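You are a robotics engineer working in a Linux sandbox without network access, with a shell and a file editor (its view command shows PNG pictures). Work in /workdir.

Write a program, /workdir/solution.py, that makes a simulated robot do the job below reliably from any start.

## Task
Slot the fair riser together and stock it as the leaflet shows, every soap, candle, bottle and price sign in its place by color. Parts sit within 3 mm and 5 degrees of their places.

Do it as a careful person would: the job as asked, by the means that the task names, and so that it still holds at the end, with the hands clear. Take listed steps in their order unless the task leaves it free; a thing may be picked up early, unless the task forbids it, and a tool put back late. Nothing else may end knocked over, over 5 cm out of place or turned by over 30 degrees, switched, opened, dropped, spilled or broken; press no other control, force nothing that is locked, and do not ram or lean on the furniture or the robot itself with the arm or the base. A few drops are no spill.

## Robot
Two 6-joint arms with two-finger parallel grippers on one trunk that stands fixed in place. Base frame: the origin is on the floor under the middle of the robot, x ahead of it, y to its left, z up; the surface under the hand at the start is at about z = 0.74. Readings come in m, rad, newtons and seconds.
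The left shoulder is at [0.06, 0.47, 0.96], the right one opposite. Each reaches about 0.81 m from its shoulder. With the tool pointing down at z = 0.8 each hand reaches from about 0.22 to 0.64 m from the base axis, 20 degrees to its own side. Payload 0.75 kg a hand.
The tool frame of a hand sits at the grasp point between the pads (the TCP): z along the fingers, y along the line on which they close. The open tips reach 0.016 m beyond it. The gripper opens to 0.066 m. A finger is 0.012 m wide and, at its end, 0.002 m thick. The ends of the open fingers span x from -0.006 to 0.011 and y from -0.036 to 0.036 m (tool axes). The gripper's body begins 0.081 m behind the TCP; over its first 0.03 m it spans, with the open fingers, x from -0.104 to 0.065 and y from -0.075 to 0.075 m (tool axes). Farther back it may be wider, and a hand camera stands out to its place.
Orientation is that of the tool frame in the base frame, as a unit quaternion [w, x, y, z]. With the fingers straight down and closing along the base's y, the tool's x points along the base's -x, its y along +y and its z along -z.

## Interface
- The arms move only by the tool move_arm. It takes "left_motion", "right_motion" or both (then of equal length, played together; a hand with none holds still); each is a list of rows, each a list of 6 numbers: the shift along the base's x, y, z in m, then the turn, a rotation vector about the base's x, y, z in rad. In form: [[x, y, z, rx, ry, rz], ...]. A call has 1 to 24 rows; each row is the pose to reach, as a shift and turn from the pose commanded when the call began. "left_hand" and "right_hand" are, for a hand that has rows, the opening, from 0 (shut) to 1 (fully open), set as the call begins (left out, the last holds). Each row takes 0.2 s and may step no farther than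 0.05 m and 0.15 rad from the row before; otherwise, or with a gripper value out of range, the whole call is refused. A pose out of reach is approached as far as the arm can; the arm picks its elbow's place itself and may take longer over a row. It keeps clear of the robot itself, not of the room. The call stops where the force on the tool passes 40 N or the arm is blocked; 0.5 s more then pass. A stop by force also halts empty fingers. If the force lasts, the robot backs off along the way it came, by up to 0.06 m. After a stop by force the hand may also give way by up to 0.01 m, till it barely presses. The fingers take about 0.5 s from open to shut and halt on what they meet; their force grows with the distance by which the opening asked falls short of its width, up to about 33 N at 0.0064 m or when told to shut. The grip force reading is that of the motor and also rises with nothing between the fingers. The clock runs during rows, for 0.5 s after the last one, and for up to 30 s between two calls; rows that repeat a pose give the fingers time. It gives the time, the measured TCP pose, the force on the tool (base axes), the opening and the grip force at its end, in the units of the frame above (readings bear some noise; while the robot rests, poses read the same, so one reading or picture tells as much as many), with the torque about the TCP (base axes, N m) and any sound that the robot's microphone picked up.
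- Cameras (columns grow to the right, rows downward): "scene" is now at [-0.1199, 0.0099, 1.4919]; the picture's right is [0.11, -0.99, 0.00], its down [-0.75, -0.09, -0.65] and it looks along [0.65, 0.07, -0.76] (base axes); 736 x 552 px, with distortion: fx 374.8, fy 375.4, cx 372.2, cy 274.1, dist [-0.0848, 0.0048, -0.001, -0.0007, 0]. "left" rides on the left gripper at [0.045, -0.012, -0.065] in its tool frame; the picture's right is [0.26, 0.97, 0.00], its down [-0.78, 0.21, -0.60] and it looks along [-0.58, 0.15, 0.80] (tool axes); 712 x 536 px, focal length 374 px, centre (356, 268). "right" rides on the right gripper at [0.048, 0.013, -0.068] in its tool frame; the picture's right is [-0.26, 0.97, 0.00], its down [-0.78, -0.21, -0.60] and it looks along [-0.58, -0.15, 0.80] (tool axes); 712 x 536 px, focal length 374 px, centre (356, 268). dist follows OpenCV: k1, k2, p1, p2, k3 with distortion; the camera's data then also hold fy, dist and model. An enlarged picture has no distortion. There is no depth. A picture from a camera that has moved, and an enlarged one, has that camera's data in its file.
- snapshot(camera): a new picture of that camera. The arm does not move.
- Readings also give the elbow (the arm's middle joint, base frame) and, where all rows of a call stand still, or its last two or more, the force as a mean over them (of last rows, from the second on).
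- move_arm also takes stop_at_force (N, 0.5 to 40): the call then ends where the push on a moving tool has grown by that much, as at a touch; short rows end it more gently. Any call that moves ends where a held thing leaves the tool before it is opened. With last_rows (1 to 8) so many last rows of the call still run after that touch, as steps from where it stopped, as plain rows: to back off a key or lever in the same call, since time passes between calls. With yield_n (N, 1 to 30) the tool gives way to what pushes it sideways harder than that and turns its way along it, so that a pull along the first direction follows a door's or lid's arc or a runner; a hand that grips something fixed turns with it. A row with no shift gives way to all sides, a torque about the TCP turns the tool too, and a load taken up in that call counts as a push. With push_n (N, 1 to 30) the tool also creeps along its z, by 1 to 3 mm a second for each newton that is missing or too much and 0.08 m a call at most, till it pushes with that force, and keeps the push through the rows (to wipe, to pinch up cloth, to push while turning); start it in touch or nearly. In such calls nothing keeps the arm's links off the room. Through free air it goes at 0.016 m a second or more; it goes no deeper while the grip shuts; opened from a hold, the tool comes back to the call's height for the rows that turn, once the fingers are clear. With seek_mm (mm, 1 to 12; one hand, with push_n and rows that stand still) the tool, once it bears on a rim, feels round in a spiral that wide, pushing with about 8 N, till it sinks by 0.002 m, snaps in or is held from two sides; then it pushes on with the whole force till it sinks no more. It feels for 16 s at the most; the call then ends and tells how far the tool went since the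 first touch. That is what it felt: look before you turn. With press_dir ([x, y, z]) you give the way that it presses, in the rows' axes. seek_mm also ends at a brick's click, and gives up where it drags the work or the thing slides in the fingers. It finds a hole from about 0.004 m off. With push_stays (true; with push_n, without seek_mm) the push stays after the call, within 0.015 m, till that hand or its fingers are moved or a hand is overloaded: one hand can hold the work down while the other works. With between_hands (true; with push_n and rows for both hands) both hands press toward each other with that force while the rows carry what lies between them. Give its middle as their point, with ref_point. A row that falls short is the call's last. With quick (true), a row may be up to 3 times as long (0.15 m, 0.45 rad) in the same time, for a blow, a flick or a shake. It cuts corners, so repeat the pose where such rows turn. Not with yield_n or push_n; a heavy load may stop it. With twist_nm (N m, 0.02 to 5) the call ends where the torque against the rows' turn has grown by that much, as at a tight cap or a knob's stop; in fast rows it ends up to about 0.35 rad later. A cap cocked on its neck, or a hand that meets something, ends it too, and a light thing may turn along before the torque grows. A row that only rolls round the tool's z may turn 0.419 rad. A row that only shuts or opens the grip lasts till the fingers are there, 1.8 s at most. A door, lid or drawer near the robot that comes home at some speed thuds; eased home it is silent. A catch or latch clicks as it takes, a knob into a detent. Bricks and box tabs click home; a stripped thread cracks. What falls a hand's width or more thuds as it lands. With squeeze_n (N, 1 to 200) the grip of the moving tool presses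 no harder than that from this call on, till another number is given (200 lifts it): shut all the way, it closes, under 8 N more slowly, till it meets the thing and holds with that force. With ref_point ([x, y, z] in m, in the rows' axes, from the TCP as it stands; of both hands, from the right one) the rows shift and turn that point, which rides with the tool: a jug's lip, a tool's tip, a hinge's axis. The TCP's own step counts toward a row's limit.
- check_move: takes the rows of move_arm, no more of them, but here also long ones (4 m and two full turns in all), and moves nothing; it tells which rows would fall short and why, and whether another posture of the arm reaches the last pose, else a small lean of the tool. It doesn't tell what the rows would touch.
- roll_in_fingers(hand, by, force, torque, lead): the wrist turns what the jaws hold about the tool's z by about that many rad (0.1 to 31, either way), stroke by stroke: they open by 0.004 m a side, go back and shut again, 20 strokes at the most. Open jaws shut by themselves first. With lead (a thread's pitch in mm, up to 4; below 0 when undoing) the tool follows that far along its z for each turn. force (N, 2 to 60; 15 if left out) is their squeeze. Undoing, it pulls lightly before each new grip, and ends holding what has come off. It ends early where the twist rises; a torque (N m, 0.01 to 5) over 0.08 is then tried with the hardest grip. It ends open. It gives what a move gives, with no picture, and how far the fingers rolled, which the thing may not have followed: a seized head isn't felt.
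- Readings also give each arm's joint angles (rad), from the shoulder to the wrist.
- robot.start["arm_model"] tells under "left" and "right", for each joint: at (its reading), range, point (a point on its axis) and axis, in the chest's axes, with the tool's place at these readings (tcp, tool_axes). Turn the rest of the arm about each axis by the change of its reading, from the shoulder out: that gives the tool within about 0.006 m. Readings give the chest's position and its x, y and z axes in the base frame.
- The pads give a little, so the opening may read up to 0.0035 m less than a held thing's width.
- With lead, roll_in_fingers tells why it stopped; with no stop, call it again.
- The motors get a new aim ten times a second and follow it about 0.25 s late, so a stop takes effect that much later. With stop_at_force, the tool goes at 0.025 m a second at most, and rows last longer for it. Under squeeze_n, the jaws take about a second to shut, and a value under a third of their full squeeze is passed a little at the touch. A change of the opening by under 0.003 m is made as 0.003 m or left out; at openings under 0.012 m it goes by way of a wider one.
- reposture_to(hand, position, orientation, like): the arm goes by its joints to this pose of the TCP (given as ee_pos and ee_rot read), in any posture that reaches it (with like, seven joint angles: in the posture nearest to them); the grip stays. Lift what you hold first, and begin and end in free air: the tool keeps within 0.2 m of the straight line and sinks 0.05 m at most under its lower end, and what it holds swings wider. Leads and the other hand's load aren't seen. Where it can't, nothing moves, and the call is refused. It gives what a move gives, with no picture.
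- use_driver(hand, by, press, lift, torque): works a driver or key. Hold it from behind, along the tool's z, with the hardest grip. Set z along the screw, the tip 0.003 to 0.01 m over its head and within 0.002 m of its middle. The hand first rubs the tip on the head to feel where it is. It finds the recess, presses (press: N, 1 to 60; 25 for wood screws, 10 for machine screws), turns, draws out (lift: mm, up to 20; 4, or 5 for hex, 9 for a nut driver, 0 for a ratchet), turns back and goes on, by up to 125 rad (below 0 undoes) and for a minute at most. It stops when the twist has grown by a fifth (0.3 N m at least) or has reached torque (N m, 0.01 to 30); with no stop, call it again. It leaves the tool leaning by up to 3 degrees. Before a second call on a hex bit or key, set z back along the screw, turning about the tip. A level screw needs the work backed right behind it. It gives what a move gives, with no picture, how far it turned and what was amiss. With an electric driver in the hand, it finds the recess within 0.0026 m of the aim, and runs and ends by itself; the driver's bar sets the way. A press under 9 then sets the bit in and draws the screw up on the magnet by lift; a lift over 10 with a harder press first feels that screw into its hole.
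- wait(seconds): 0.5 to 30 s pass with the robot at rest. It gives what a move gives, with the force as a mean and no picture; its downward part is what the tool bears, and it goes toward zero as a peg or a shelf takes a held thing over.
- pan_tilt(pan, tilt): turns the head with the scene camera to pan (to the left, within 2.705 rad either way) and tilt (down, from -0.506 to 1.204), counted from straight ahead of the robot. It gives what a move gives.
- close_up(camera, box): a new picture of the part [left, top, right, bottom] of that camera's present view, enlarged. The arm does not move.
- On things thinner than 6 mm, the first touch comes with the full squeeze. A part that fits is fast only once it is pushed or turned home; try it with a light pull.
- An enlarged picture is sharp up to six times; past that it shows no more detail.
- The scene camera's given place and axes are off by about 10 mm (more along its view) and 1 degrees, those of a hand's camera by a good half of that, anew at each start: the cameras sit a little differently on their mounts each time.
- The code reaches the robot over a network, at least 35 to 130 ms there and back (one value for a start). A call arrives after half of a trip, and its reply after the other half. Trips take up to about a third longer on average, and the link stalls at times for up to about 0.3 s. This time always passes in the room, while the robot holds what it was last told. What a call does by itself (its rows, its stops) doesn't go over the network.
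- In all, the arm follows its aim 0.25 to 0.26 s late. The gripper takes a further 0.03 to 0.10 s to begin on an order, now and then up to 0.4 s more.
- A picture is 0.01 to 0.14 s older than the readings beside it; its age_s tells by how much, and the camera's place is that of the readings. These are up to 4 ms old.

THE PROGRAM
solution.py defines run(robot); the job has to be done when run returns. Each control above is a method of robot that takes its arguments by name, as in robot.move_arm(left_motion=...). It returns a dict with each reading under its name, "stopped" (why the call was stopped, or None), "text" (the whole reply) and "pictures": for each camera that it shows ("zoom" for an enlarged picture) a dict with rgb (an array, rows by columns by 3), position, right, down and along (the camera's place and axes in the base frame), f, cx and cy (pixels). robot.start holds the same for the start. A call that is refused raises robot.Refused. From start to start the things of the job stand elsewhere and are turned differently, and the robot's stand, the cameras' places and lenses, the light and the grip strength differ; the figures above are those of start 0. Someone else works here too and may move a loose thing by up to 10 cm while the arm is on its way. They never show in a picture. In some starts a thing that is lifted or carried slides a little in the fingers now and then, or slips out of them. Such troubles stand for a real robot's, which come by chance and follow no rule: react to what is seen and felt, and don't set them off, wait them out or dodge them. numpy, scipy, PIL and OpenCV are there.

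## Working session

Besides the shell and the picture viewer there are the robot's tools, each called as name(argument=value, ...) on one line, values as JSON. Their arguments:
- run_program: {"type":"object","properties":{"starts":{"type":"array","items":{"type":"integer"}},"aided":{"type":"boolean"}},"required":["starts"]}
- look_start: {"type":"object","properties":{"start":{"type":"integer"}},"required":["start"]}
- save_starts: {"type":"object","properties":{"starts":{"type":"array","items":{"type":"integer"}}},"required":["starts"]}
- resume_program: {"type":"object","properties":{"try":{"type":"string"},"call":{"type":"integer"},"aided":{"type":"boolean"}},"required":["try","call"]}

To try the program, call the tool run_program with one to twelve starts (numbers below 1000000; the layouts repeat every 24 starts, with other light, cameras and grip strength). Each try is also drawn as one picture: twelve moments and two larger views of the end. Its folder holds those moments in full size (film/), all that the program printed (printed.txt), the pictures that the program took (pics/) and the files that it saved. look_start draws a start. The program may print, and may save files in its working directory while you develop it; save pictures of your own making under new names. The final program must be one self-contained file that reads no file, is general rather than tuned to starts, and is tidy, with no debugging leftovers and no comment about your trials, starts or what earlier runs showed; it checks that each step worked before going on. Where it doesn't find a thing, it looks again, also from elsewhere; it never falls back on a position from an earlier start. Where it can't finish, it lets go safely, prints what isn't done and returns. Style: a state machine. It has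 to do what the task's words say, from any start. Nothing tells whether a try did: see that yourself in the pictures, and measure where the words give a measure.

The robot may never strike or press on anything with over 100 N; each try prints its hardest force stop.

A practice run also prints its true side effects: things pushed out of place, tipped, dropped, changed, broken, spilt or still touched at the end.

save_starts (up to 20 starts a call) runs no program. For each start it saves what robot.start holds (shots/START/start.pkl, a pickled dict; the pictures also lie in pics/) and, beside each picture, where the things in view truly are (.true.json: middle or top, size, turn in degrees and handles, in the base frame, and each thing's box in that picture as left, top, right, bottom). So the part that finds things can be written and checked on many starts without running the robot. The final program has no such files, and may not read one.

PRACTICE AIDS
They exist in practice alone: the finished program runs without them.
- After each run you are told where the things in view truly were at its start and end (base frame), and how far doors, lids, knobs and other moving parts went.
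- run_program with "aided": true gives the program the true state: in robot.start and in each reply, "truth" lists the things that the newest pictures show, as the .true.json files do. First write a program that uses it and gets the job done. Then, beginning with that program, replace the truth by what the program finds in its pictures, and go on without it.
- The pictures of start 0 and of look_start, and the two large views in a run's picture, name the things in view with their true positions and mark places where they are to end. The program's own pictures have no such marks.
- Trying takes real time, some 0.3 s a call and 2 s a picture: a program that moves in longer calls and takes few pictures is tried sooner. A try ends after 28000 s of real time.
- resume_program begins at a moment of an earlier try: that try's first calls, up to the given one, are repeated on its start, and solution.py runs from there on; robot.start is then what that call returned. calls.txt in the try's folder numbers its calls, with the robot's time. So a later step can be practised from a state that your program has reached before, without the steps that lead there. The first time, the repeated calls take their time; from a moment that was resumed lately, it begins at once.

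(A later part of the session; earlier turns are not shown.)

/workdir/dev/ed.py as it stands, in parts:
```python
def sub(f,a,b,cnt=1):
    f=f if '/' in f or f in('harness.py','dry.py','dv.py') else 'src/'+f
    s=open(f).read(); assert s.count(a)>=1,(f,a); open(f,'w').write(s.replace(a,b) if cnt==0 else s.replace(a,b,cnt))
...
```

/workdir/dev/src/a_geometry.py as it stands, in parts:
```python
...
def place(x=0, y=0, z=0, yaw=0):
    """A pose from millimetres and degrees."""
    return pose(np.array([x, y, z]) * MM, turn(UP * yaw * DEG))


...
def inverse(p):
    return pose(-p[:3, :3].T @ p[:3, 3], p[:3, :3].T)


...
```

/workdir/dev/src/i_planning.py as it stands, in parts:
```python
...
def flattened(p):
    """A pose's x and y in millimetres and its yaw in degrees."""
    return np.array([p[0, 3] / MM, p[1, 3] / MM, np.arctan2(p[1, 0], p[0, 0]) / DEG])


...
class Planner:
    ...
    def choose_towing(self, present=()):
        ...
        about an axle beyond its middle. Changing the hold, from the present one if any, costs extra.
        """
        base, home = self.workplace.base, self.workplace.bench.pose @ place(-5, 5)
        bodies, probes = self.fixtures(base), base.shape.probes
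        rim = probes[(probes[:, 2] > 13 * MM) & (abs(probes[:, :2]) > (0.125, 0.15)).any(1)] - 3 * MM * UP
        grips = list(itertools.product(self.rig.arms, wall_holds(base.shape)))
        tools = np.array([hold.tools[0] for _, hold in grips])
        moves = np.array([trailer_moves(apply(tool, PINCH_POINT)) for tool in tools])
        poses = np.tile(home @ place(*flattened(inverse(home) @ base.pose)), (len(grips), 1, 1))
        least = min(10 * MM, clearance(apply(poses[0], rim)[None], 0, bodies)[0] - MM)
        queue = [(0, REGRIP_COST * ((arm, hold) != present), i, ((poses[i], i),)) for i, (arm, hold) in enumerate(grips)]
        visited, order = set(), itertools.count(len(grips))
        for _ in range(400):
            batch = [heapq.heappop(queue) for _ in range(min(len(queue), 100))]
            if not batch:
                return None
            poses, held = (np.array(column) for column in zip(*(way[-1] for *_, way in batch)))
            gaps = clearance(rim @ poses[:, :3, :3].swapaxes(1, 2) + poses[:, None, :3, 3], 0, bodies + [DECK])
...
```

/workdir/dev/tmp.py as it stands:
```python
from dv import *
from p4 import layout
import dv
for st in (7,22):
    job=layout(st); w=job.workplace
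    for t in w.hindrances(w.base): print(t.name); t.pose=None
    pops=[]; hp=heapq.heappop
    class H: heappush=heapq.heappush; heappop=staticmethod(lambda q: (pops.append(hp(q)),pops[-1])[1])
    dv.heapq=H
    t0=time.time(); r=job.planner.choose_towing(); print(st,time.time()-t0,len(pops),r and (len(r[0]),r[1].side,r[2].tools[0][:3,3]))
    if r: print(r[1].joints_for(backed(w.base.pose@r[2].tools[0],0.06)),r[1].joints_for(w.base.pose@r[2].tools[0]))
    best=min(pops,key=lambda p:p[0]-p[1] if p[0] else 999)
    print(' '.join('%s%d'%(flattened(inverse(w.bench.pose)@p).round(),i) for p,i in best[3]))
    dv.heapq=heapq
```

```bash
cd /workdir/dev; cat src/h_workplace.py; cat dry.py; cat dryall.sh; cat harness.py; cat build.py
```

```text
# ---------------------------------------------------------------- what stands where

PARKED = {"left": frame([0.36, 0.40, 1.17], [0.35, -0.1, -1], LEFT),
          "right": frame([0.33, -0.27, 1.2], [0.35, 0.2, -1], LEFT)}
PANORAMA_FOCAL = 900
TURNING_ROOM = bare_shape((-260, 170, -165, 250, -9, 40))
SURE_MARK, FAIR_MARK, LEAST_MARK = 0.3, 0.12, 0.06
GOOD_FIT, FAIR_FIT = 0.64, 0.5
# Tries at a fit: a factor for how far off the thing may be, and a share of the first doubt about the arms.
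NEAR_TRIES = ((1, 0), (1, 0), (1, 0.01), (1, 0.01), (1, 0.1), (1, 0.1), (1, 0.5), (1, 0.5))
WIDE_TRIES = NEAR_TRIES[:2] + ((2.5, 0), (2.5, 0), (5, 0), (5, 0)) + NEAR_TRIES[2:]


class Thing(Body):
    """A part of the kit, due at a step of the leaflet, which belongs at `seat` in the frame of `support`.

    It may wait in one of `slots`. It enters `depth` millimetres and is let go `drop` millimetres short of that.
    """

    def __init__(self, step, name, shape, support=None, seat=None, depth=0, slots=(), drop=0):
        super().__init__(name, shape)
        self.step, self.support, self.seat, self.slots = step, support, seat, slots
        self.depth, self.drop = depth * MM, drop * MM
        self.mark, self.last_place = 0, None
        self.seated = False

    def lose(self):
        if self.pose is not None:
            self.last_place = self.centre
        self.pose, self.mark, self.seated = None, 0, False


def kit():
    """The parts in the order of the leaflet's steps."""
    base = Thing(1, "base", base_shape())
    side = side_shape()
    things = [base] + [Thing(2, f"{name} side", side, base, place(0, y, 3), 11, RACK_SLOTS)
                       for name, y in (("left", 136), ("right", -136))]
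    shelves = {goods: Thing(3 + tier / 10, f"{goods} shelf", shelf_shape(goods), base, place(x, 0, z + 3, -90), 12)
               for tier, (goods, (x, z)) in enumerate(STEPS.items())}
    things += shelves.values()
    things.append(Thing(4, "header", board_shape("slate", 56, 20), base, place(111, 0, 186, 90), 42, RACK_SLOTS))
    things.append(Thing(4, "rail", board_shape("coral", 26, 12.5), base, place(-111, 0, 14, 90), 25, RACK_SLOTS, drop=7))
    for step, goods, shape in ((5, "bottle", bottle_shape), (5, "candle", candle_shape), (6, "soap", soap_shape)):
        things += [Thing(step, f"{colour} {goods}", shape(colour), shelves[goods], place(x, 0, POCKET_FLOOR), 5)
                   for colour, x in zip(COLOURS[goods], POCKETS_X)]
    return things + [Thing(7, f"{colour} sign", sign_shape(colour), shelves[goods], place(SIGN_X, 0, SIGN_FLOOR),
                           12 - SIGN_FLOOR, HOLDER_SLOTS) for goods, colour in SIGN_COLOURS.items()]


def apart(shape, a, b):
    """How far and by what angle two poses of a shape differ, symmetries aside."""
    turns = (inverse(a) @ b @ shape.symmetries)[:, :3, :3]
    cosines = turns[:, 2, 2] if shape.is_round else (np.trace(turns, 0, 1, 2) - 1) / 2
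    return np.linalg.norm(apply(a, shape.centre) - apply(b, shape.centre)), np.arccos(min(cosines.max(), 1))


class Workplace:
    """The bench and the things on it, as the cameras have shown them."""

    def __init__(self, rig):
        self.rig = rig
        self.bench = Body("bench", bench_shape(), pose([0.5, 0.14, TRAY_TOP]))
        self.room = Body("room", room_shape(), self.bench.pose)
        self.things = kit()
        self.base, self.sides = self.things[0], self.things[1:3]

    def known(self, but=None):
        return [thing for thing in self.things if thing.pose is not None and thing is not but]

    def neighbours(self, bodies, within):
        """The loose things that could stand elsewhere and are so near to the bodies, the nearest first."""
        gaps = {thing: clearance(apply(thing.pose, thing.shape.probes)[None], 0, bodies, 0.1)[0] for thing in self.known()
                if thing.shape.stands_alone and not thing.seated and thing.name != bodies[0].name}
        return sorted((thing for thing in gaps if gaps[thing] < within), key=gaps.get)

    def room_for(self, thing, rise):
        """The room that the thing needs: where it lies, raised by so much, and for the base the room to turn it."""
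        turning = [Body(thing.name, TURNING_ROOM, self.bench.pose)] * (thing is self.base)
        return [Body(thing.name, thing.shape, shifted(thing.pose, UP * rise))] + turning

    def hindrances(self, thing):
        """The loose things that lie on the thing or in its way."""
        return self.neighbours(self.room_for(thing, 6 * MM), -3 * MM)

    def riser(self):
        return [self.base] + [thing for thing in self.things[1:] if thing.seated]

    def obstacles(self, arm, but=None):
        return self.known(but) + [self.bench, self.room] + self.rig.other(arm).bodies()

    def seat_of(self, thing):
        """Where the thing belongs; what spans the two sides is set by them."""
        seat = thing.support.pose @ thing.seat
        if self.bearers(thing) is self.sides:
            left, right = (apply(side.pose, thing.seat[:3, 3] - UP * side.seat[2, 3]) for side in self.sides)
            seat = pose((left + right) / 2, align(self.base.pose[:3, 1], unit(left - right)) @ seat[:3, :3])
        return seat

    def is_home(self, thing, shift=2.5 * MM, angle=4 * DEG):
        if thing.pose is not None and thing is self.base:
            return len(self.riser()) > 1 or (np.array(apart(thing.shape, thing.pose, self.bench.pose)) < (25 * MM, 4 * DEG)).all()
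        if thing.pose is None or not self.is_ready_for(thing):
            return False
        return (np.array(apart(thing.shape, thing.pose, self.seat_of(thing))) < (shift, angle)).all()

    def bearers(self, thing):
        """The parts that hold the thing when it is home."""
        return self.sides if thing.support is self.base and thing not in self.sides else [thing.support]

    def is_ready_for(self, thing):
        return all(bearer.seated for bearer in self.bearers(thing))

    def panorama(self):
        """The whole table, stitched from three enlarged pictures."""
        tiles = [self.rig.view(corners(0.2, 0.78, y - 0.2, y + 0.2, 0.74, 0.8)) for y in (0.58, 0.15, -0.28)]
        bounds = np.vstack([(np.array([(0, 0), tile.size]) - tile.centre) / tile.focal for tile in tiles])
        centre, size = -bounds.min(0) * PANORAMA_FOCAL, (np.ptp(bounds, axis=0) * PANORAMA_FOCAL).astype(int)
        rgb = np.zeros((*size[::-1], 3), np.uint8)
        for tile in tiles:
            scale = PANORAMA_FOCAL / tile.focal
            cv2.warpAffine(tile.rgb, np.c_[scale * np.eye(2), centre - scale * tile.centre], size, rgb,
                           borderMode=cv2.BORDER_TRANSPARENT)
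        picture = {"rgb": rgb, "f": PANORAMA_FOCAL, "cx": centre[0] + 0.5, "cy": centre[1] + 0.5}
        return View(picture, self.rig.head, self.rig.bodies())

    def find_bench(self, view):
        """Finds the tray with its rack, and from it the head camera's true pose."""
        finder, shape, given = Finder(view, self.bench, self.room, []), self.bench.shape, view.pose
        finder.prepare(shape, finder.covered(view.screens))
        x, y, yaw = finder.random.uniform((0.3, -0.2, -0.07), (0.7, 0.45, 0.07), (20000, 3)).T
        turns = about(2, yaw)
        guesses = finder.breed(shape, lambda _: TRAY_TOP + shape.box[:, 2].min(), turns, np.c_[x, y, 0 * x] + turns @ shape.centre)
        both, results = [self.bench, self.room], []

        def fit_from(guess):
            self.bench.pose, self.room.pose, view.pose = guess, guess, given
            for shift in (12, 5):
                unknowns = [Unknown(bodies, guess[:3, 3], doubt((shift, shift, 0), (0, 0, shift * share)))
                            for bodies, share in ((both, 0.25), ([self.room], 0.06))]
                fit = Fit([view], both, both, unknowns + [Unknown([view], view.eye, doubt(10, 0.9))], len(results))
            results.append((fit.score()[0], self.bench.pose, self.room.pose, view.pose))
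            results.sort(key=lambda result: -result[0])

        for guess in guesses[:3] * 2:
            fit_from(guess)
        for offset in ((0, 20), (0, -20), (15, 0), (-15, 0), (0, 40), (0, -40), (0, 10), (0, -10)):
            fit_from(results[0][1] @ place(*offset))
        score, self.bench.pose, self.room.pose, view.pose = results[0]
        if score < 0.42:
            raise Setback("the tray is not in view")
        self.rig.head = view.pose

    def seek(self, view, things, enough=SURE_MARK):
        """Checks the things as far as the view shows them, and searches it for those whose mark is not enough."""
        finder = Finder(view, self.bench, self.room, self.known())
        things = sorted(things, key=lambda t: (not t.shape.bears_things, -t.shape.radius.round(1), np.ptp(t.shape.box[:, 2])))
        guesses = {thing: [] if thing.pose is None else [thing.pose] for thing in things}
        for thing in things:
            others = self.known(but=thing)
            if thing.pose is not None and finder.paint_match(thing, others)[1] > 0.4:
                mark, found = finder.best_of(thing, [thing.pose], others)
                if mark < min(FAIR_MARK, thing.mark / 2) or apart(thing.shape, thing.pose, found.pose)[0] > 6 * MM:
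                    thing.lose()
        for thing in things:
            if thing.mark >= enough or thing.seated:
                continue
            others = self.known(but=thing)
            slots = [self.bench.pose @ slot for slot in thing.slots]
            guesses[thing] += [slot @ half_turn for slot in slots for half_turn in HALF_TURNS
                               if all(np.linalg.norm(slot[:3, 3] - other.pose[:3, 3]) > 15 * MM for other in others)]
            mark, found = finder.best_of(thing, guesses[thing], others)
            if mark < (FAIR_MARK if thing.slots else enough):
                mark, found = max((mark, found), finder.search(thing, others), key=lambda result: result[0])
            if mark > max(thing.mark, LEAST_MARK):
                thing.pose, thing.doubt, thing.mark = found.pose, found.doubt + doubt((2.5, 2.5, 0.5), (0.3, 0.3, 1)), mark
                if thing is self.base and self.read_lettering(view):
                    thing.pose = (finder.best_of(thing, [thing.pose], others)[1] or thing).pose

    def read_lettering(self, view):
        """Turns what is known of the base round if the word on its front shows at the other edge."""
        vote = 0
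        for sign, half_turn in zip((1, -1), HALF_TURNS):
            points = apply(self.base.pose @ half_turn, LETTERING)
            shown = view.shows(points + MM * UP, self.known(but=self.base))
            if shown.mean() > 0.6:
                dark, light = np.percentile(sample(view.smooth, view.project(points[shown])[0][None]).mean(2), (4, 96))
                vote += sign * (1 - dark / light - 0.25)
        if vote < -0.08:
            self.base.pose = self.base.pose @ HALF_TURNS[1]
        return vote < -0.08

    def observe(self, views, loose=(), tries=WIDE_TRIES, guesses=()):
        """Fits the arms, the riser and the loose things to the views; returns the fit's quality, or 0 if it is poor.

        The first loose thing is the one that matters: it is tried farther and farther off, and at the guesses.
        """
        loose = list(loose)
        arms = [arm for arm in self.rig.arms if arm.load in loose or any(view.arm is arm for view in views)]
        marks = [thing for thing in self.known() if thing in loose or thing.mark > SURE_MARK and thing.shape.radius > 0.1
                 and all(thing is not arm.load for arm in self.rig.arms)]
        before, results = {member: member.pose for member in self.known() + self.rig.arms + views}, []
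        for guess, (scale, mistrust) in [(None, each) for each in tries] + [(each, (3, 0)) for each in guesses]:
            if guess is not None:
                loose[0].pose = guess
            of_arms = [arm.unknown(views, mistrust) for arm in arms]
            of_things = [Unknown(self.riser(), self.base.centre, self.base.doubt)] if self.base in marks else []
            of_things += [Unknown([thing], thing.centre, thing.doubt * (scale ** 2 if thing in loose[:1] else 1))
                          for thing in marks if thing is not self.base and (thing in loose or not thing.seated)]
            unknowns = of_arms + of_things + [Unknown([view], view.eye, doubt(1, 0.1)) for view in views if not view.arm]
            fit = Fit(views, marks + [self.bench], self.known() + [self.bench], unknowns, len(results))
            quality = fit.quality(loose[:1]) - 0.003 * len(results)
            quality *= quality > (GOOD_FIT if mistrust else FAIR_FIT)
            results.append((quality, of_arms, of_things, mistrust, {member: member.pose for member in before}))
            put_back(before)
            if quality > GOOD_FIT:
                break
        quality, of_arms, of_things, mistrust, after = max(results, key=lambda result: result[0])
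        if not quality:
            return 0
        put_back(after)
        for arm, unknown in zip(arms, of_arms):
            arm.learn(unknown, mistrust, quality > (GOOD_FIT + FAIR_FIT) / 2)
        for unknown in of_things:
            unknown.members[0].doubt = unknown.covariance + doubt((0.2, 0.2, 0.05), (0.02, 0.02, 0.05))
        return quality


def put_back(poses):
    for member, old_pose in poses.items():
        member.pose = old_pose
# the state machine on true layouts, without robot or pictures
from dv import *
from p4 import layout
import dv
G=dv.__dict__
rng=np.random.default_rng(1); LOG=[]; T=[0]
def sync(a):
    a.pose=a.tool_at(a.q)
    if a.load: a.load.move_to(a.pose@a.grip)
def follow(self,path,pace=0.9,rest=1,learning=0):
    q=self.q
    for g in path: T[0]+=0.2*self.rows_needed(q,g,pace); q=g
    T[0]+=0.7+0.2*rest; self.q=q+rng.normal(0,0.002,6); sync(self)
def nudge(self,s): self.q=self.joints_for(shifted(self.pose,s)); sync(self); T[0]+=1.3
def opening(self,o): self.opening=min(o,FULL_OPENING) if o>0 else JOB[0].hold.widths[0]-0.0004; T[0]+=1.3
def jump(self,q): self.q=q; self.adrift=False; sync(self)
Arm.follow,Arm.nudge,Arm.set_opening,Arm.jump=follow,nudge,opening,jump
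Rig.view=lambda *a,**k: 1
def observe(self,views,loose=(),*a,**k):
    for arm in self.rig.arms:
        if arm.load in loose: arm.load.pose=twist(np.r_[rng.normal(0,0.0003,3),rng.normal(0,0.003,3)],arm.pose[:3,3])@arm.load.pose; arm.hold(arm.load)
    return 1
Workplace.observe=observe; Workplace.panorama=lambda s:1; Workplace.seek=lambda *a,**k:None; Workplace.read_lettering=lambda *a:False; Job.lies_as_expected=lambda s:True
JOB=[None]
fp=Planner.find_path
def find_path(self,arm,goal):
    t0=time.time(); p=fp(self,arm,goal); q=np.vstack([np.linspace(a,b,20) for a,b in zip([arm.q,*p],p)])
    g=arm.gaps(q,arm.opening,self.workplace.obstacles(arm,but=arm.load),arm.load); ends=min(g[0],g[-1])
    if time.time()-t0>3 or g.min()<min(ends-0.003,0.008): LOG.append('{path %.0fs gap %.0f/%.0f}'%(time.time()-t0,g.min()*1e3,ends*1e3))
    return p
Planner.find_path=find_path
def enter(self,state):
    n=state.__name__
    B0=self.workplace.base.pose; r=state()
    if n=='plan' and (not LOG or self.thing is not LAST[0]): LOG.append('\n  '*V+'| '+''.join(x[:2] for x in self.thing.name.split())); LAST[0]=self.thing
    if n=='tow':
        LOG.append('t')
        if r==self.tow:
            h=self.hold.tools[0]; p0=apply(B0@h,PINCH_POINT); p1=apply(self.arm.pose,PINCH_POINT); u=unit((p0-B0[:3,3])*(1,1,0)); L=0.148+TRUE_AXLE; B=B0
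            for k in range(20):
                u=B[:3,:3]@unit(apply(h,PINCH_POINT)*(1,1,0)); d=(p1-p0)*(1,1,0)/20*0.85; B=twist(np.r_[d,0,0,np.cross(u,d)[2]/L],apply(B@h,PINCH_POINT))@B
            self.thing.pose=B
        if V: LOG.append(str(flattened(inverse(self.workplace.bench.pose)@self.thing.pose).round()))
    if n=='grasp': LOG.append(self.arm.side[0].upper())
    if n in('set_down','put_away','recover','report'): LOG.append(n)
    if n=='bring': LOG.append('%.0f'%self.planner.seat_costs(self.arm,self.thing,Holds([inverse(self.arm.grip)],[self.arm.width],[0])).min())
    return r if sum(self.setbacks.values())<15 and not (V and n=='choose' and self.due is not self.workplace.base) else None
Job.enter=enter; LAST=[None]; V=int(os.environ.get('V',0)); TRUE_AXLE=float(os.environ.get('AX',0.14))
G['print']=lambda *a: LOG.append('<<'+' '.join(a)+'>>')
if sys.argv[0].endswith('dry.py'):
  for st in [int(a) for a in sys.argv[1:]] or range(24):
    job=JOB[0]=layout(st); LOG.clear(); T[0]=0; t0=time.time(); job.workplace.base.seated=job.workplace.is_home(job.workplace.base)
    for t in job.workplace.things:
        t.mark=1
        if t.pose is None: t.pose=job.workplace.seat_of(t); t.pose[2,3]=3; t.seated=True
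    job.run(job.review); sys.stdout.write('%d sim %.0f cpu %.0f '%(st,T[0],time.time()-t0)+' '.join(LOG)+'\n'); sys.stdout.flush()
(timeout 570 python dry.py $(seq 0 2 23) > d1.txt 2>&1 &) ; timeout 570 python dry.py $(seq 1 2 23) > d2.txt 2>&1; while pgrep -f "python dry.py" >/dev/null; do sleep 1; done; cat d1.txt d2.txt | sort -n | sed 's/set_down/s/g; s/put_away/P/g; s/ t/t/g; s/ | / /g; s/ sim / /; s/ cpu [0-9]*//'


# ================= development harness (not part of the final program)
import pickle, sys, time, types, os, io
np.set_printoptions(precision=2, suppress=True, linewidth=220)
class Dev: t = 0; n = 0; cpu = 0; log = []; pic = 0; job = None; reply = None
def say(*a):
    with open('log.txt', 'a') as f: _print('[%4d %5.0f]' % (Dev.n, Dev.t), *a, file=f)
_print = __builtins__['print'] if isinstance(__builtins__, dict) else __builtins__.print
def print(*a, **k):
    if Dev.job: say('PRINT', *a); _print(Dev.n, *a, **k)
    else: _print(*a, **k)
def mm(d): return '(' + ' '.join('%.1f' % (v * 1e3) for v in d[:3]) + ' |' + ' '.join('%.1f' % (v / DEG) for v in d[3:]) + ')'
def draw(v, things, bodies):
    im = v.rgb.copy()
    for t in things:
        for u in v.project(apply(t.pose, t.shape.edges[visible_edges(v, t, bodies, 5), 0]))[0]: cv2.circle(im, (int(round(u[0])), int(round(u[1]))), 0, (255, 0, 255), -1)
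    return im
def keep(name, ims):
    h = max(i.shape[0] for i in ims); cv2.imwrite('o%04d_%s.jpg' % (Dev.n, name), np.hstack([np.pad(i, ((0, h - i.shape[0]), (0, 0), (0, 0))) for i in ims])[..., ::-1], [1, 92])
def shapes(w): return dict({t.name: t.shape for t in w.things}, bench=w.bench.shape, room=w.room.shape, deck=DECK.shape, **{'h' + k: v for k, v in HANDS.items()}, **{'f%d' % k: v for k, v in FINGERS.items()}, fa=FOREARM_SHAPE, ua=UPPER_ARM_SHAPE)
def dump(obj, w, path):
    ids = {id(s): k for k, s in shapes(w).items()}; ids[id(w.rig.robot)] = 'robot'; ids[id(w.rig.lenses)] = 'lenses'
    with open(path, 'wb') as f:
        p = pickle.Pickler(f); p.persistent_id = lambda o: ids.get(id(o)); p.dump(obj)
def undump(path, robot=None):
    table = dict(shapes(Workplace(None)), robot=robot, lenses=pickle.load(open(os.path.dirname(path) + '/lenses.pkl', 'rb')))
    u = pickle.Unpickler(open(path, 'rb')); u.persistent_load = table.get; return u.load()
def dumpviews(obj, views, w, path):
    rgbs = [v.rgb for v in views]
    for v in views: v.rgb = cv2.imencode('.jpg', v.rgb, [1, 97, cv2.IMWRITE_JPEG_SAMPLING_FACTOR, cv2.IMWRITE_JPEG_SAMPLING_FACTOR_444])[1]; v.__dict__.pop('smooth', 0); v.__dict__.pop('usable', 0)
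    dump(obj, w, path)
    for v, r in zip(views, rgbs): v.rgb = r
def wrap(cls, name):
    def deco(f):
        g = getattr(cls, name); h = lambda self, *a, **k: f(g, self, *a, **k); h.__name__ = name; setattr(cls, name, h)
    return deco
@wrap(Rig, 'call')
def _(g, self, name, **k):
    r = g(self, name, **k); Dev.n += 1; Dev.t = r.get('time', Dev.t)
    if 'time' in r: Dev.reply = r
    extra = [l for l in r['text'].split('\n') if ':' not in l or not l.startswith(('left_', 'right_', 'chest', 'time', 'head', 'left joints allow', 'right joints allow'))]
    if name in ('move_arm', 'reposture_to') and extra: say('TEXT', extra)
    return r
@wrap(Arm, 'follow')
def _(g, self, path, pace=0.9, rest=1, learning=0.5):
    free = learning; b = self.bias.copy(); q0 = self.q; g(self, path, pace, rest, free)
    Dev.log.append((self.side, q0, path[-1], self.aim, self.q, self.lean.copy(), b, free, rest, self.load and self.load.name))
    if CFG.get('moves'): say('   move', self.side[0], len(path), mm(difference(self.tool_at(path[-1]), self.pose)), 'F', Dev.reply[self.side + '_contact_force'], 'w %.1f' % (self.opening * 1e3))
@wrap(Arm, 'settle')
def _(g, self, tool, learning):
    g(self, tool, learning); say('   settle %.2f' % (misfit(self.load, tool @ self.grip) * 1e3))
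@wrap(Arm, 'nudge')
def _(g, self, shift):
    p = self.load.pose if self.load else self.pose; g(self, shift); say('   nudge %.1f' % (shift[2] * 1e3), mm(difference(p, self.load.pose if self.load else self.pose)), 'F', Dev.reply[self.side + '_contact_force'])
@wrap(Workplace, 'read_lettering')
def _(g, self, view):
    r = g(self, view)
    if r: say('   letters FLIP')
    return r
@wrap(Fit, 'quality')
def _(g, self, keys):
    q = g(self, keys); Dev.fits.append((q, self)); return q
@wrap(Workplace, 'observe')
def _(g, self, views, loose=(), *a, **k):
    loose = list(loose); old = {m: m.pose for m in loose + self.rig.arms + [self.base]}; t0 = time.process_time()
    if CFG.get('fits'): dumpviews((self, views, loose, a, k), views, self, 'f%04d.pkl' % Dev.n)
    Dev.fits = []; res = g(self, views, loose, *a, **k)
    if res:
        fit = min(enumerate(Dev.fits), key=lambda x: abs(x[1][0] - 0.003 * x[0] - res))[1][1]
        say('  observe %.1fs q%.2f n%d' % (time.process_time() - t0, res, len(Dev.fits)), ' '.join('%s:%.2f/%.0f' % ('S' if not v.arm else v.arm.side[0], *fit.score(None, v)) + (' key %.2f/%.0f' % fit.score(loose[:1], v) if loose else '') for v in views),
            ' '.join((getattr(m, 'name', None) or m.side) + mm(difference(p, m.pose)) for m, p in old.items() if p is not None and (abs(m.pose - p).max() > 1.5e-3 or m in loose[:1])))
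        t = loose[0] if loose else None
        if t and t.support and self.is_ready_for(t) and np.linalg.norm(self.seat_of(t)[:3, 3] - t.pose[:3, 3]) < .1:
            say('     to seat', mm(difference(self.seat_of(t), t.pose)), 'misfit %.2f' % (misfit(t, self.seat_of(t)) * 1e3))
    else: say('  observe FAILED', np.array([q for q, f in Dev.fits]))
    keep('obs', [draw(v, self.known() + [self.bench], self.known() + [self.bench]) for v in views]); return res
@wrap(Workplace, 'seek')
def _(g, self, view, things, **k):
    things = list(things); old = {t: (t.pose, t.mark) for t in things}
    if CFG.get('fits'): dumpviews((self, [view], things, k), [view], self, 'k%04d.pkl' % Dev.n)
    g(self, view, things, **k)
    txt = ' '.join('%s %.2f%s%s' % (''.join(w[:2] for w in t.name.split()), t.mark, ' LY' * int(t.pose is not None and abs(t.pose[2, 2]) < .85), ' GONE' if t.pose is None else '' if old[t][0] is None or (d := apart(t.shape, t.pose, old[t][0])[0]) < .004 else ' MOVED %.0f' % (d * 1e3)) for t in things if t.pose is not old[t][0] or t.pose is None)
    if txt: say('  seek', txt)
    if things: keep('seek', [draw(view, self.known() + [self.bench], self.known() + [self.bench])])
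def holdtxt(t, h): return 'at %s z %s y %s' % ((apply(h.tools[0], PINCH_POINT) * 1e3).round(0), h.tools[0][:3, 2], h.tools[0][:3, 1])
@wrap(Planner, 'choose_pick')
def _(g, self, thing, *a):
    t0 = time.process_time(); r = g(self, thing, *a); say('  pick', r and (r[1].side, 'cost %.1f' % r[0], holdtxt(thing, r[2])), '%.1fs' % (time.process_time() - t0)); return r
@wrap(Job, 'enter')
def _(g, self, state):
    name = state.__name__; Dev.job = self
    dump((self, name, Dev.n, Dev.t), self.workplace, 's%04d_%s.pkl' % (Dev.n, name))
    if name == 'tow': say('   base', mm(difference(self.workplace.bench.pose, self.workplace.base.pose)), 'slip', mm(difference(self.hold.tools[0], inverse(self.thing.pose) @ self.arm.pose)), 'T', Dev.reply[self.arm.side + '_ft_torque'])
    if name == 'plan' and self.due.name in CFG.get('stop', ()) or name in CFG.get('stop', ()) or Dev.t > CFG.get('until', 1e9) or sum(self.setbacks.values()) > CFG.get('most', 99): return None
    say(name.upper(), self.thing.name if self.thing else '', self.arm.side if self.arm else '', holdtxt(self.thing, self.hold) if name == 'approach' else '', 'cpu %.0f' % time.process_time())
    return g(self, state)
def run(robot):
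    try:
        if CFG.get('resume'):
            job, name, Dev.n, Dev.t = undump(CFG['resume'], robot); name = CFG.get('state', name)
        else: job, name = Job(robot), 'survey'
        pickle.dump({k: dict(p, rgb=np.zeros(p['rgb'].shape[:2] + (0,))) for k, p in job.rig.lenses.items()}, open('lenses.pkl', 'wb'))
        if CFG.get('code'): globals().update(job=job, name=name); exec(open(CFG['code']).read(), globals()); name = globals()['name']
        if name: job.run(getattr(job, name))
    except Exception:
        import traceback; t = traceback.format_exc(); say(t); _print('CRASH', '|'.join(l.strip() for l in t.split('\n')[-6:] if '^^' not in l))
    finally: pickle.dump(Dev.log, open('moves.pkl', 'wb')); say('END cpu %.0f' % time.process_time()); _print('seated', sum(t.seated for t in Dev.job.workplace.things) if Dev.job else 0)
sys.modules['sol'] = types.ModuleType('sol'); sys.modules['sol'].__dict__.update(globals())
import sys,glob
src=''.join(open(f).read() for f in sorted(glob.glob('/workdir/dev/src/*.py')))
if sys.argv[1:]==['final']: out=src
else:
    cfg=eval('dict(%s)'%' '.join(sys.argv[1:]))
    if 'resume' in cfg and not cfg['resume'].endswith('.pkl'):
        r,n=cfg['resume'].split(':'); cfg['resume']=sorted(glob.glob('/workdir/runs/%s/s%04d_%s.pkl'%(r,int(n),cfg.pop('at','*'))),key=__import__('os').path.getmtime)[0]
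    out='import os; os.environ["OPENBLAS_NUM_THREADS"]="1"; __name__="sol"; CFG=%r\n'%cfg+src+open('/workdir/dev/harness.py').read(); print(cfg)
open('/workdir/solution.py','w').write(out)
```

```bash
cd /workdir/dev; cat src/g_arm.py; cat ed.py; grep -n "def place" -A6 src/a_geometry.py
```

```text
# ---------------------------------------------------------------- the robot

FULL_OPENING, SHUT = 66 * MM, 2 * MM
ROW_LIMITS = np.array([0.045, 0.135])
FLAW_DOUBT = np.diag(np.repeat([0.03, 0.015, 0.001, 0.01], [6, 3, 3, 3]) ** 2)
LEAST_STROKE = np.array([0.006, 0.01, 0.014, 0.014, 0.014, 0.01])


class Setback(Exception):
    """A step has not worked."""


def camera_pose(picture):
    axes = np.array([picture["right"], picture["down"], picture["along"]]).T
    return pose(picture["position"], nearest_rotation(axes))


def hand_bodies(side, tool, opening):
    return [Body("hand", HANDS[side], tool)] + [
        Body("finger", shape, tool @ pose(LEFT * sign * opening / 2)) for sign, shape in FINGERS.items()]


def hand_points(side, tools, openings):
    """The centres of the hand's spheres for many tool poses, and their radii."""
    spheres = HAND_SPHERES[side]
    local = spheres[:, :3] + np.multiply.outer(openings, np.outer(spheres[:, 4], LEFT))
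    return local @ tools[:, :3, :3].swapaxes(1, 2) + tools[:, None, :3, 3], spheres[:, 3]


class Arm:
    """One arm: where its tool truly is, what it holds, and how to move it in spite of its soft joints."""

    def __init__(self, rig, side, start):
        self.rig, self.side = rig, side
        self.flaws, self.flaw_doubt = np.zeros(15), FLAW_DOUBT.copy()
        self.aim, self.lean, self.bias = None, np.zeros(6), np.zeros(6)
        self.load = self.grip = self.width = None
        self.adrift = True
        self.read(start)
        self.mount = self.measure_mount(start["pictures"][side])

    def measure_mount(self, picture):
        """Where the camera sits on the hand, from how it sees the fingers."""
        view = View(picture, inverse(self.pose) @ camera_pose(picture))
        Fit([view], hand_bodies(self.side, np.eye(4), self.opening)[1:], [], [Unknown([view], view.eye, doubt(6, 0.6))])
        return view.pose

    def read(self, reply):
        rotation = Rotation.from_quat(np.roll(reply[self.side + "_ee_rot"], -1)).as_matrix()
        self.q = solve_joints(self.side, pose(reply[self.side + "_ee_pos"], rotation))
        self.opening = reply[self.side + "_gripper_width"]
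        self.pose = self.tool_at(self.q)
        if self.load:
            self.load.move_to(self.pose @ self.grip)

    def tool_at(self, q, flaws=None):
        """The true tool pose; the flaws are offsets of the joints, of the shoulder and of the tool."""
        flaws = self.flaws if flaws is None else flaws
        return pose(flaws[6:9]) @ forward(self.side, q + flaws[:6]) @ pose(flaws[9:12], turn(flaws[12:]))

    def joints_for(self, tool):
        bare = pose(-self.flaws[6:9]) @ tool @ inverse(pose(self.flaws[9:12], turn(self.flaws[12:])))
        return solve_joints(self.side, bare) - self.flaws[:6]

    def sensitivity(self):
        tool = self.tool_at(self.q)
        return np.array([difference(tool, self.tool_at(self.q, self.flaws + step)) for step in 1e-5 * np.eye(15)]).T / 1e-5

    def unknown(self, views, mistrust):
        """The doubt about the tool's pose, shared by its camera's views and its load."""
        effect = self.sensitivity()
        members = [self] + [view for view in views if view.arm is self] + ([self.load] if self.load else [])
        flaw_doubt = self.flaw_doubt + mistrust * FLAW_DOUBT
        return Unknown(members, self.pose[:3, 3], effect @ flaw_doubt @ effect.T + doubt(0.02, 0.005))

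    def learn(self, unknown, mistrust, sure):
        """Updates the flaws from a fit that has moved the tool's pose; only a sure fit lessens the doubt."""
        self.flaw_doubt = self.flaw_doubt + mistrust * FLAW_DOUBT
        gain = self.flaw_doubt @ self.sensitivity().T @ np.linalg.inv(unknown.prior)
        for _ in range(3):
            self.flaws = self.flaws + gain @ difference(self.tool_at(self.q), self.pose)
        self.flaw_doubt = self.flaw_doubt - sure * gain @ (unknown.prior - unknown.covariance) @ gain.T
        self.pose = self.tool_at(self.q)
        self.hold(self.load)

    def hold(self, thing):
        self.load, self.grip = thing, inverse(self.pose) @ thing.pose if thing else None

    def has_lost_load(self):
        return self.load is not None and self.opening < SHUT

    def bodies(self, q=None):
        q = self.q if q is None else q
        _, places, axes = chain(self.side, q + self.flaws[:6])
        shoulder, elbow, wrist = places[1:4] + self.flaws[6:9]
        return hand_bodies(self.side, self.tool_at(q), self.opening) + [
            Body("forearm", FOREARM_SHAPE, frame(wrist, elbow - wrist, axes[4])),
            Body("upper arm", UPPER_ARM_SHAPE, frame(shoulder, elbow - shoulder, axes[1]))]

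    def gaps(self, q, openings, bodies, load=None, enough=0.03):
        """How clear of the bodies, and of itself, the arm is in each of many postures."""
        tools = self.tool_at(q)
        points, radii = hand_points(self.side, tools, openings)
        places = chain(self.side, q + self.flaws[:6])[1] + self.flaws[6:9]
        forearm = places[:, 3:4] + (places[:, 2:3] - places[:, 3:4]) * FOREARM_SPHERES[:, :1] / FOREARM
        points, radii = np.hstack([points, forearm]), np.r_[radii, FOREARM_SPHERES[:, 1]]
        own = [Body("hand", HANDS[self.side], np.eye(4))]
        if load:
            own.append(Body("load", load.shape, self.grip))
            probes = apply(self.grip, load.shape.probes) @ tools[:, :3, :3].swapaxes(1, 2) + tools[:, None, :3, 3]
            points, radii = np.hstack([points, probes]), np.r_[radii, np.full(probes.shape[1], 2 * MM)]
        folded = (forearm[:, 1:] - tools[:, None, :3, 3]) @ tools[:, :3, :3]
        as_read = points + (forward(self.side, q) - tools)[:, None, :3, 3]
        return np.min([clearance(points, radii, bodies, enough), clearance(as_read, radii, [DECK], enough),
                       clearance(folded, FOREARM_SPHERES[1:, 1] - 15 * MM, own, enough)], 0)

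    def jump(self, q):
        """Goes to a posture through free air, after which the motors' aim is known."""
        sag, play = joint_drag(self.side, q)
        tool = forward(self.side, q - sag)
        self.rig.call("reposture_to", hand=self.side, position=tool[:3, 3].tolist(), like=np.insert(q, 2, 0).tolist(),
                      orientation=np.roll(Rotation.from_matrix(tool[:3, :3]).as_quat(), 1).tolist())
        self.aim, self.lean, self.adrift = q - sag, np.clip((q - self.q) / play, -1, 1), False
        self.bias = np.zeros(6)

    def rows_needed(self, a, b, pace):
        step = np.linalg.norm(difference(forward(self.side, a), forward(self.side, b)).reshape(2, 3), axis=1)
        return int(max(*(step / ROW_LIMITS), abs(b - a).max() / 0.15) / pace) + 1

    def send(self, aims, **options):
        """Sends the motors' aims as rows; a stop is a setback."""
        rows, last = [], self.aim
        for aim in aims:
            count = self.rows_needed(last, aim, 1)
            rows, last = rows + list(np.linspace(last, aim, count + 1)[1:]), aim
        for batch in np.array_split(rows, (len(rows) - 1) // 24 + 1):
            origin = forward(self.side, self.aim)
            options[self.side + "_motion"] = [difference(origin, tool).tolist() for tool in forward(self.side, batch)]
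            reply = self.rig.call("move_arm", **options)
            self.aim = batch[-1]
            if reply["stopped"] or "out of reach" in reply["text"]:
                self.aim, self.lean, self.adrift = self.q, np.zeros(6), True
                raise Setback(f"the {self.side} arm stopped: {reply['stopped'] or 'out of reach'}")
            if self.load and abs(self.opening - self.width) > 2 * MM:
                raise Setback(f"the {self.load.name} has slipped: the fingers are {self.opening / MM:.0f} mm apart")

    def follow(self, path, pace=0.9, rest=1, learning=0.5):
        """Moves through postures, aiming beyond them by the joints' sag and friction and by a learnt bias."""
        aims, q = [], self.q
        travel = np.minimum(abs(np.diff([q, *path], axis=0)).sum(0), 0.6)
        self.flaw_doubt[range(6), range(6)] += (0.003 * travel) ** 2 + 0.0002 ** 2
        for goal in path:
            for step in np.linspace(q, goal, self.rows_needed(q, goal, pace) + 1)[1:]:
                sag, play = joint_drag(self.side, step)
                self.lean, q = np.clip(self.lean + (step - q) / 0.001, -1, 1), step
                aims.append(q - sag + play * self.lean + self.bias)
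        self.send(aims + aims[-1:] * rest)
        self.bias = np.clip(self.bias + learning * (abs(self.lean) == 1) * (q - self.q), -0.03, 0.03)

    def reaches(self, tool):
        return np.isfinite(strain(self.joints_for(tool)))

    def glide(self, tool, step=15 * MM, rest=1, learning=0.5):
        """Moves the tool along a straight line."""
        count = int(1.6 * np.linalg.norm(difference(self.pose, tool) * np.repeat([1, 0.1], 3)) / step) + 3
        path = self.joints_for(np.array([between(self.pose, tool, share) for share in eased(count)]))
        if (path < JOINT_LOW - 0.05).any() or (path > JOINT_HIGH + 0.05).any():
            raise Setback(f"the {self.side} arm can't reach")
        self.follow(path, rest=rest, learning=learning)

    def settle(self, tool, learning):
        """Rises and comes down to the pose ever more slowly, every joint sliding one way, which is repeatable."""
        q = self.joints_for(tool)
        stroke = q - self.joints_for(shifted(tool, UP * 14 * MM))
        stroke = np.sign(stroke + 0.002) * np.maximum(abs(stroke), LEAST_STROKE)
        self.follow(q - np.outer(np.r_[1, np.linspace(1, 0, 12) ** 2], stroke), 0.5, 1, learning)

    def nudge(self, shift):
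        """Shifts the aim slowly and leaves the joints leaning on their friction as they are."""
        count = int(np.linalg.norm(shift) / (1.5 * MM)) + 2
        self.send(self.aim + np.outer(np.r_[eased(count), 1], self.joints_for(shifted(self.pose, shift)) - self.q))

    def set_opening(self, opening):
        share = float(np.clip(opening / FULL_OPENING, 0, 1))
        self.send([self.aim] * 3, **{self.side + "_hand": share})


class Rig:
    """The robot: two arms and the cameras."""

    def __init__(self, robot):
        self.robot = robot
        self.lenses = robot.start["pictures"]
        self.head = camera_pose(self.lenses["scene"])
        self.arms = [Arm(self, side, robot.start) for side in MIRROR]

    def call(self, name, **arguments):
        try:
            reply = getattr(self.robot, name)(**arguments)
        except self.robot.Refused as refusal:
            raise Setback(f"{name} was refused: {refusal}") from refusal
        if "left_ee_pos" in reply:
            for arm in self.arms:
                arm.read(reply)
        return reply

    def other(self, arm):
        return self.arms[arm is self.arms[0]]

    def bodies(self):
        return [DECK] + [body for arm in self.arms for body in arm.bodies()]

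    def turn_head(self, pan, tilt):
        self.call("pan_tilt", pan=pan, tilt=tilt)
        self.head = camera_pose(self.call("snapshot", camera="scene")["pictures"]["scene"])

    def view(self, points=None, arm=None):
        """A picture from the head or from an arm's camera, enlarged as far as it still holds the points."""
        name, eye = (arm.side, arm.pose @ arm.mount) if arm else ("scene", self.head)
        lens = self.lenses[name]
        size = np.array(lens["rgb"].shape[1::-1])
        pixels = np.array([(0, 0), size])
        if points is not None:
            seen = apply(inverse(eye), points)
            flat = seen[:, :2] / seen[:, 2:].clip(0.02)
            flat *= 1 + lens.get("dist", [0])[0] * (flat ** 2).sum(1, keepdims=True).clip(0, 1.5)
            pixels = (flat * lens["f"] + (lens["cx"], lens["cy"])).clip(0, size)
        half = size / 2 * max(*(np.ptp(pixels, axis=0) / size), 1 / 6)
        middle = ((pixels.min(0) + pixels.max(0)) / 2).clip(half, size - half)
        picture = self.call("close_up", camera=name, box=np.r_[middle - half, middle + half].tolist())["pictures"]["zoom"]
        if not arm:
            return View(picture, self.head, self.bodies())
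        screens = arm.bodies()[1:3] + self.other(arm).bodies() + [DECK]
        return View(picture, arm.pose @ arm.mount, screens, arm)
def sub(f,a,b,cnt=1):
    f=f if '/' in f or f in('harness.py','dry.py','dv.py') else 'src/'+f
    s=open(f).read(); assert s.count(a)>=1,(f,a); open(f,'w').write(s.replace(a,b) if cnt==0 else s.replace(a,b,cnt))
def span(f,a,b,new):
    f=f if '/' in f or f in('harness.py','dry.py','dv.py') else 'src/'+f
    s=open(f).read(); i=s.index(a); j=s.index(b,i) if b else len(s); open(f,'w').write(s[:i]+new+s[j:])
47:def place(x=0, y=0, z=0, yaw=0):
48-    """A pose from millimetres and degrees."""
49-    return pose(np.array([x, y, z]) * MM, turn(UP * yaw * DEG))
50-
51-
52-def frame(position, z_axis, y_axis):
53-    z = unit(z_axis)
```

```bash
cd /workdir/dev; python - <<'E'
from ed import *
sub('i_planning.py',"        poses = np.tile(home @ place(*flattened(inverse(home) @ base.pose)), (len(grips), 1, 1))\n",
"        x, y, yaw = flattened(inverse(home) @ base.pose)\n        poses = np.tile(home @ place(x, y, 0, yaw), (len(grips), 1, 1))\n")
E
timeout 500 python tmp.py; (V=1 timeout 280 python dry.py 7 > d1.txt 2>&1 &); V=1 timeout 280 python dry.py 22 > d2.txt 2>&1; sleep 5; cat d1.txt d2.txt
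```

```text
bottle shelf
pink soap
green soap
purple soap
7 1.3421893119812012 4840 (16, 'left', array([-0.06, -0.15,  0.02]))
[0.26 0.75 1.19 0.   1.2  0.26] [0.26 0.85 1.22 0.   1.07 0.26]
[ 15. -12. 180.]4 [ 19.  -1. 180.]4 [   7.    3. -175.]4 [  -5.    5. -170.]4 [  -3.   17. -170.]4 [ -15.   19. -165.]4 [ -14.   31. -165.]4 [ -26.   31. -160.]4 [ -38.   30. -155.]4 [ -39.   42. -155.]4 [ -52.   41. -150.]4 [ -63.   38. -145.]4 [ -75.   34. -140.]4 [ -86.   29. -135.]4 [ -97.   23. -130.]4 [-107.   17. -125.]4 [-107.   17. -125.]10 [ -98.   25. -120.]10 [ -89.   33. -115.]10 [ -81.   43. -110.]10 [ -74.   53. -105.]10 [ -68.   63. -100.]10 [-63.  74. -95.]10 [-59.  86. -90.]10 [-56.  97. -85.]10 [-54. 109. -80.]10 [-54. 109. -80.]1 [-51.  98. -75.]1 [-47.  86. -70.]1 [-43.  75. -65.]1 [-37.  64. -60.]1 [-30.  53. -55.]1 [-20.  60. -55.]1 [-11.  67. -55.]1 [ -3.  58. -50.]1 [  5.  49. -45.]1 [ 14.  40. -40.]1 [ 24.  33. -35.]1 [ 34.  26. -30.]1 [ 45.  21. -25.]1 [ 45.  21. -25.]7 [ 33.  21. -20.]7 [ 33.   9. -20.]7 [ 20.   9. -15.]7 [  8.   7. -10.]7 [-4.  5. -5.]7 [-15.   1.  -0.]7
bottle shelf
pink soap
green soap
purple soap
22 3.0370731353759766 16948 (18, 'left', array([ 0.  , -0.15,  0.02]))
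[ 0.76  0.71  1.27 -0.    1.16 -0.71] [ 0.76  0.81  1.3  -0.    1.03 -0.71]
[132. -11. -84.]1 [120. -12. -84.]1 [108. -14. -84.]1 [ 96. -15. -84.]1 [ 95.  -3. -89.]1 [ 96.  10. -94.]1 [ 84.  10. -94.]1 [ 72.  11. -94.]1 [ 60.  12. -94.]1 [ 48.  13. -94.]1 [ 48.   1. -89.]1 [ 36.   1. -89.]1 [ 24.   0. -89.]1 [ 12.   0. -89.]1 [ -0.  -0. -89.]1 [-12.  -0. -89.]1 [-24.  -0. -89.]1 [-24. -13. -84.]1 [-24. -13. -84.]7 [-29.  -2. -79.]7 [-36.   8. -74.]7 [-26.  15. -74.]7 [-16.  22. -74.]7 [-24.  32. -69.]7 [-32.  41. -64.]7 [-41.  49. -59.]7 [-51.  56. -54.]7 [-51.  56. -54.]9 [-41.  50. -49.]9 [-30.  44. -44.]9 [-19.  39. -39.]9 [ -7.  35. -34.]9 [  4.  32. -29.]9 [  4.  32. -29.]7 [ -8.  33. -24.]7 [-20.  34. -19.]7 [-32.  33. -14.]7 [-32.  33. -14.]16 [-22.  27.  -9.]16 [-11.  22.  -4.]16 [-15.  11.  -4.]16 [-4.  6.  1.]16
22 sim 721 cpu 25 
  | bosh L put_away set_down 
  | piso L put_away set_down 
  | grso L put_away set_down 
  | puso L put_away set_down 
  | ba L t [ 99. -14. -84.] t [ 66. -18. -84.] t [ 32. -21. -84.] t [ -2. -25. -84.] t [-15. -25. -84.] t [-15. -25. -84.] L t [-34.  -1. -71.] t [ -8.  20. -71.] t [-33.  40. -57.] t [-51.  53. -48.] t [-51.  53. -48.] L t [-27.  46. -39.] t [  1.  28. -25.] t [ 13.  24. -20.] t [ 13.  24. -20.] L t [-19.  19.  -6.] t [-19.  19.  -6.] L t [-8. 15. -1.] t [-8. 15. -1.]
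```

```bash
cd /workdir/dev; cat d1.txt; for ax in 0.08 0.25; do (AX=$ax V=1 timeout 250 python dry.py 7 > d1.txt 2>&1 &); AX=$ax V=1 timeout 250 python dry.py 22 > d2.txt 2>&1; while pgrep -f "python dry.py" >/dev/null; do sleep 1; done; cat d1.txt d2.txt | grep -E "sim|ba "; done
```

```text
7 sim 771 cpu 31 
  | bosh L put_away set_down 
  | piso L put_away set_down 
  | grso L put_away set_down 
  | puso L put_away set_down 
  | ba L t [  -2.    4. -171.] t [ -10.   29. -166.] t [ -21.   52. -161.] t [ -52.   47. -147.] t [ -82.   36. -133.] t [ -99.   23. -124.] t [-108.   16. -119.] t [-108.   16. -119.] L t [ -88.   41. -105.] t [-75.  70. -91.] t [-70.  92. -82.] t [-70.  92. -82.] L t [-51.  66. -68.] t [-28.  46. -55.] t [ -4.  43. -46.] t [  6.  37. -41.] t [  6.  37. -41.] L t [-25.  45. -27.] t [-47.  34. -18.] t [-47.  34. -18.] L t [-18.  19.  -4.] t [-8. 14.  1.] t [-8. 14.  1.]
7 sim 844 cpu 28 
  | ba L t [   4.    3. -169.] t [ -10.   16. -157.] t [ -26.   25. -145.] t [ -35.   57. -145.] t [ -56.   50. -128.] t [ -73.   36. -111.] t [-86.  18. -93.] t [-94.  -2. -76.] t [-61.  -6. -76.] t [-61.  -6. -76.] L t [-69.  17. -59.] t [-84.  36. -42.] t [-91.  42. -36.] t [-91.  42. -36.] L t [-76.  37. -24.] t [-76.  37. -24.] L t [-58.  36. -12.] t [-38.  26.   6.] t [-38.  26.   6.] L t [-22.   7.  -1.] <<tow: the left arm can't reach>> recover
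22 sim 743 cpu 24 
  | ba L t [ 99. -14. -84.] t [ 66. -18. -84.] t [ 32. -21. -84.] t [ -2. -25. -84.] t [-15. -26. -84.] t [-15. -26. -84.] L t [-28.  -8. -67.] t [-45.   6. -50.] t [-65.  15. -32.] t [-73.  17. -26.] t [-72.  31. -26.] t [-72.  31. -26.] L t [-49.  23.  -9.] t [-33.  21.   2.] t [-33.  21.   2.] L t [-21.  13.  -4.] t [-21.  13.  -4.] L t [-15.   9.   2.] t [-15.   9.   2.]
7 sim 951 cpu 36 
  | ba L t [  -9.    5. -173.] t [ -36.   20. -166.] t [ -49.   43. -163.] t [ -90.   38. -153.] t [-106.   36. -149.] t [-106.   36. -149.] L t [ -67.   52. -140.] t [ -52.   59. -136.] t [ -52.   59. -136.] L t [ -87.   36. -126.] t [-118.    6. -116.] t [-118.    6. -116.] <<plan: no way to take the base>> recover <<plan: no way to take the base>> recover <<plan: no way to take the base>> recover <<plan: no way to take the base>> recover <<plan: no way to take the base>> recover
22 sim 742 cpu 25 
  | ba L t [ 99. -14. -84.] t [ 66. -17. -84.] t [ 32. -21. -84.] t [ -2. -25. -84.] t [-15. -25. -84.] t [-15. -25. -84.] L t [-40.   8. -74.] t [-52.  36. -67.] t [-64.  46. -64.] t [-64.  46. -64.] <<plan: no way to take the base>> recover <<plan: no way to take the base>> recover <<plan: no way to take the base>> recover <<plan: no way to take the base>> recover <<plan: no way to take the base>> recover
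```

```bash
cd /workdir/dev; timeout 500 python t12.py 0 2 22 7 13 2>&1 | tail -12; python build.py "moves=1, fits=1, most=22, stop=['candle shelf']"
```

```text
7 8s blbo 0.24
7 7s 
13 7s 
13 7s lesi 0.62 OFF 80/178
22 7s cash 0.67 OFF 15/12, blbo 0.06, orbo 0.18, yeca 0.50 OFF 13/14
22 7s cash 0.66 OFF 15/12, blbo 0.08, orbo 0.17, yeca 0.49 OFF 13/14
{'moves': 1, 'fits': 1, 'most': 22, 'stop': ['candle shelf']}
```

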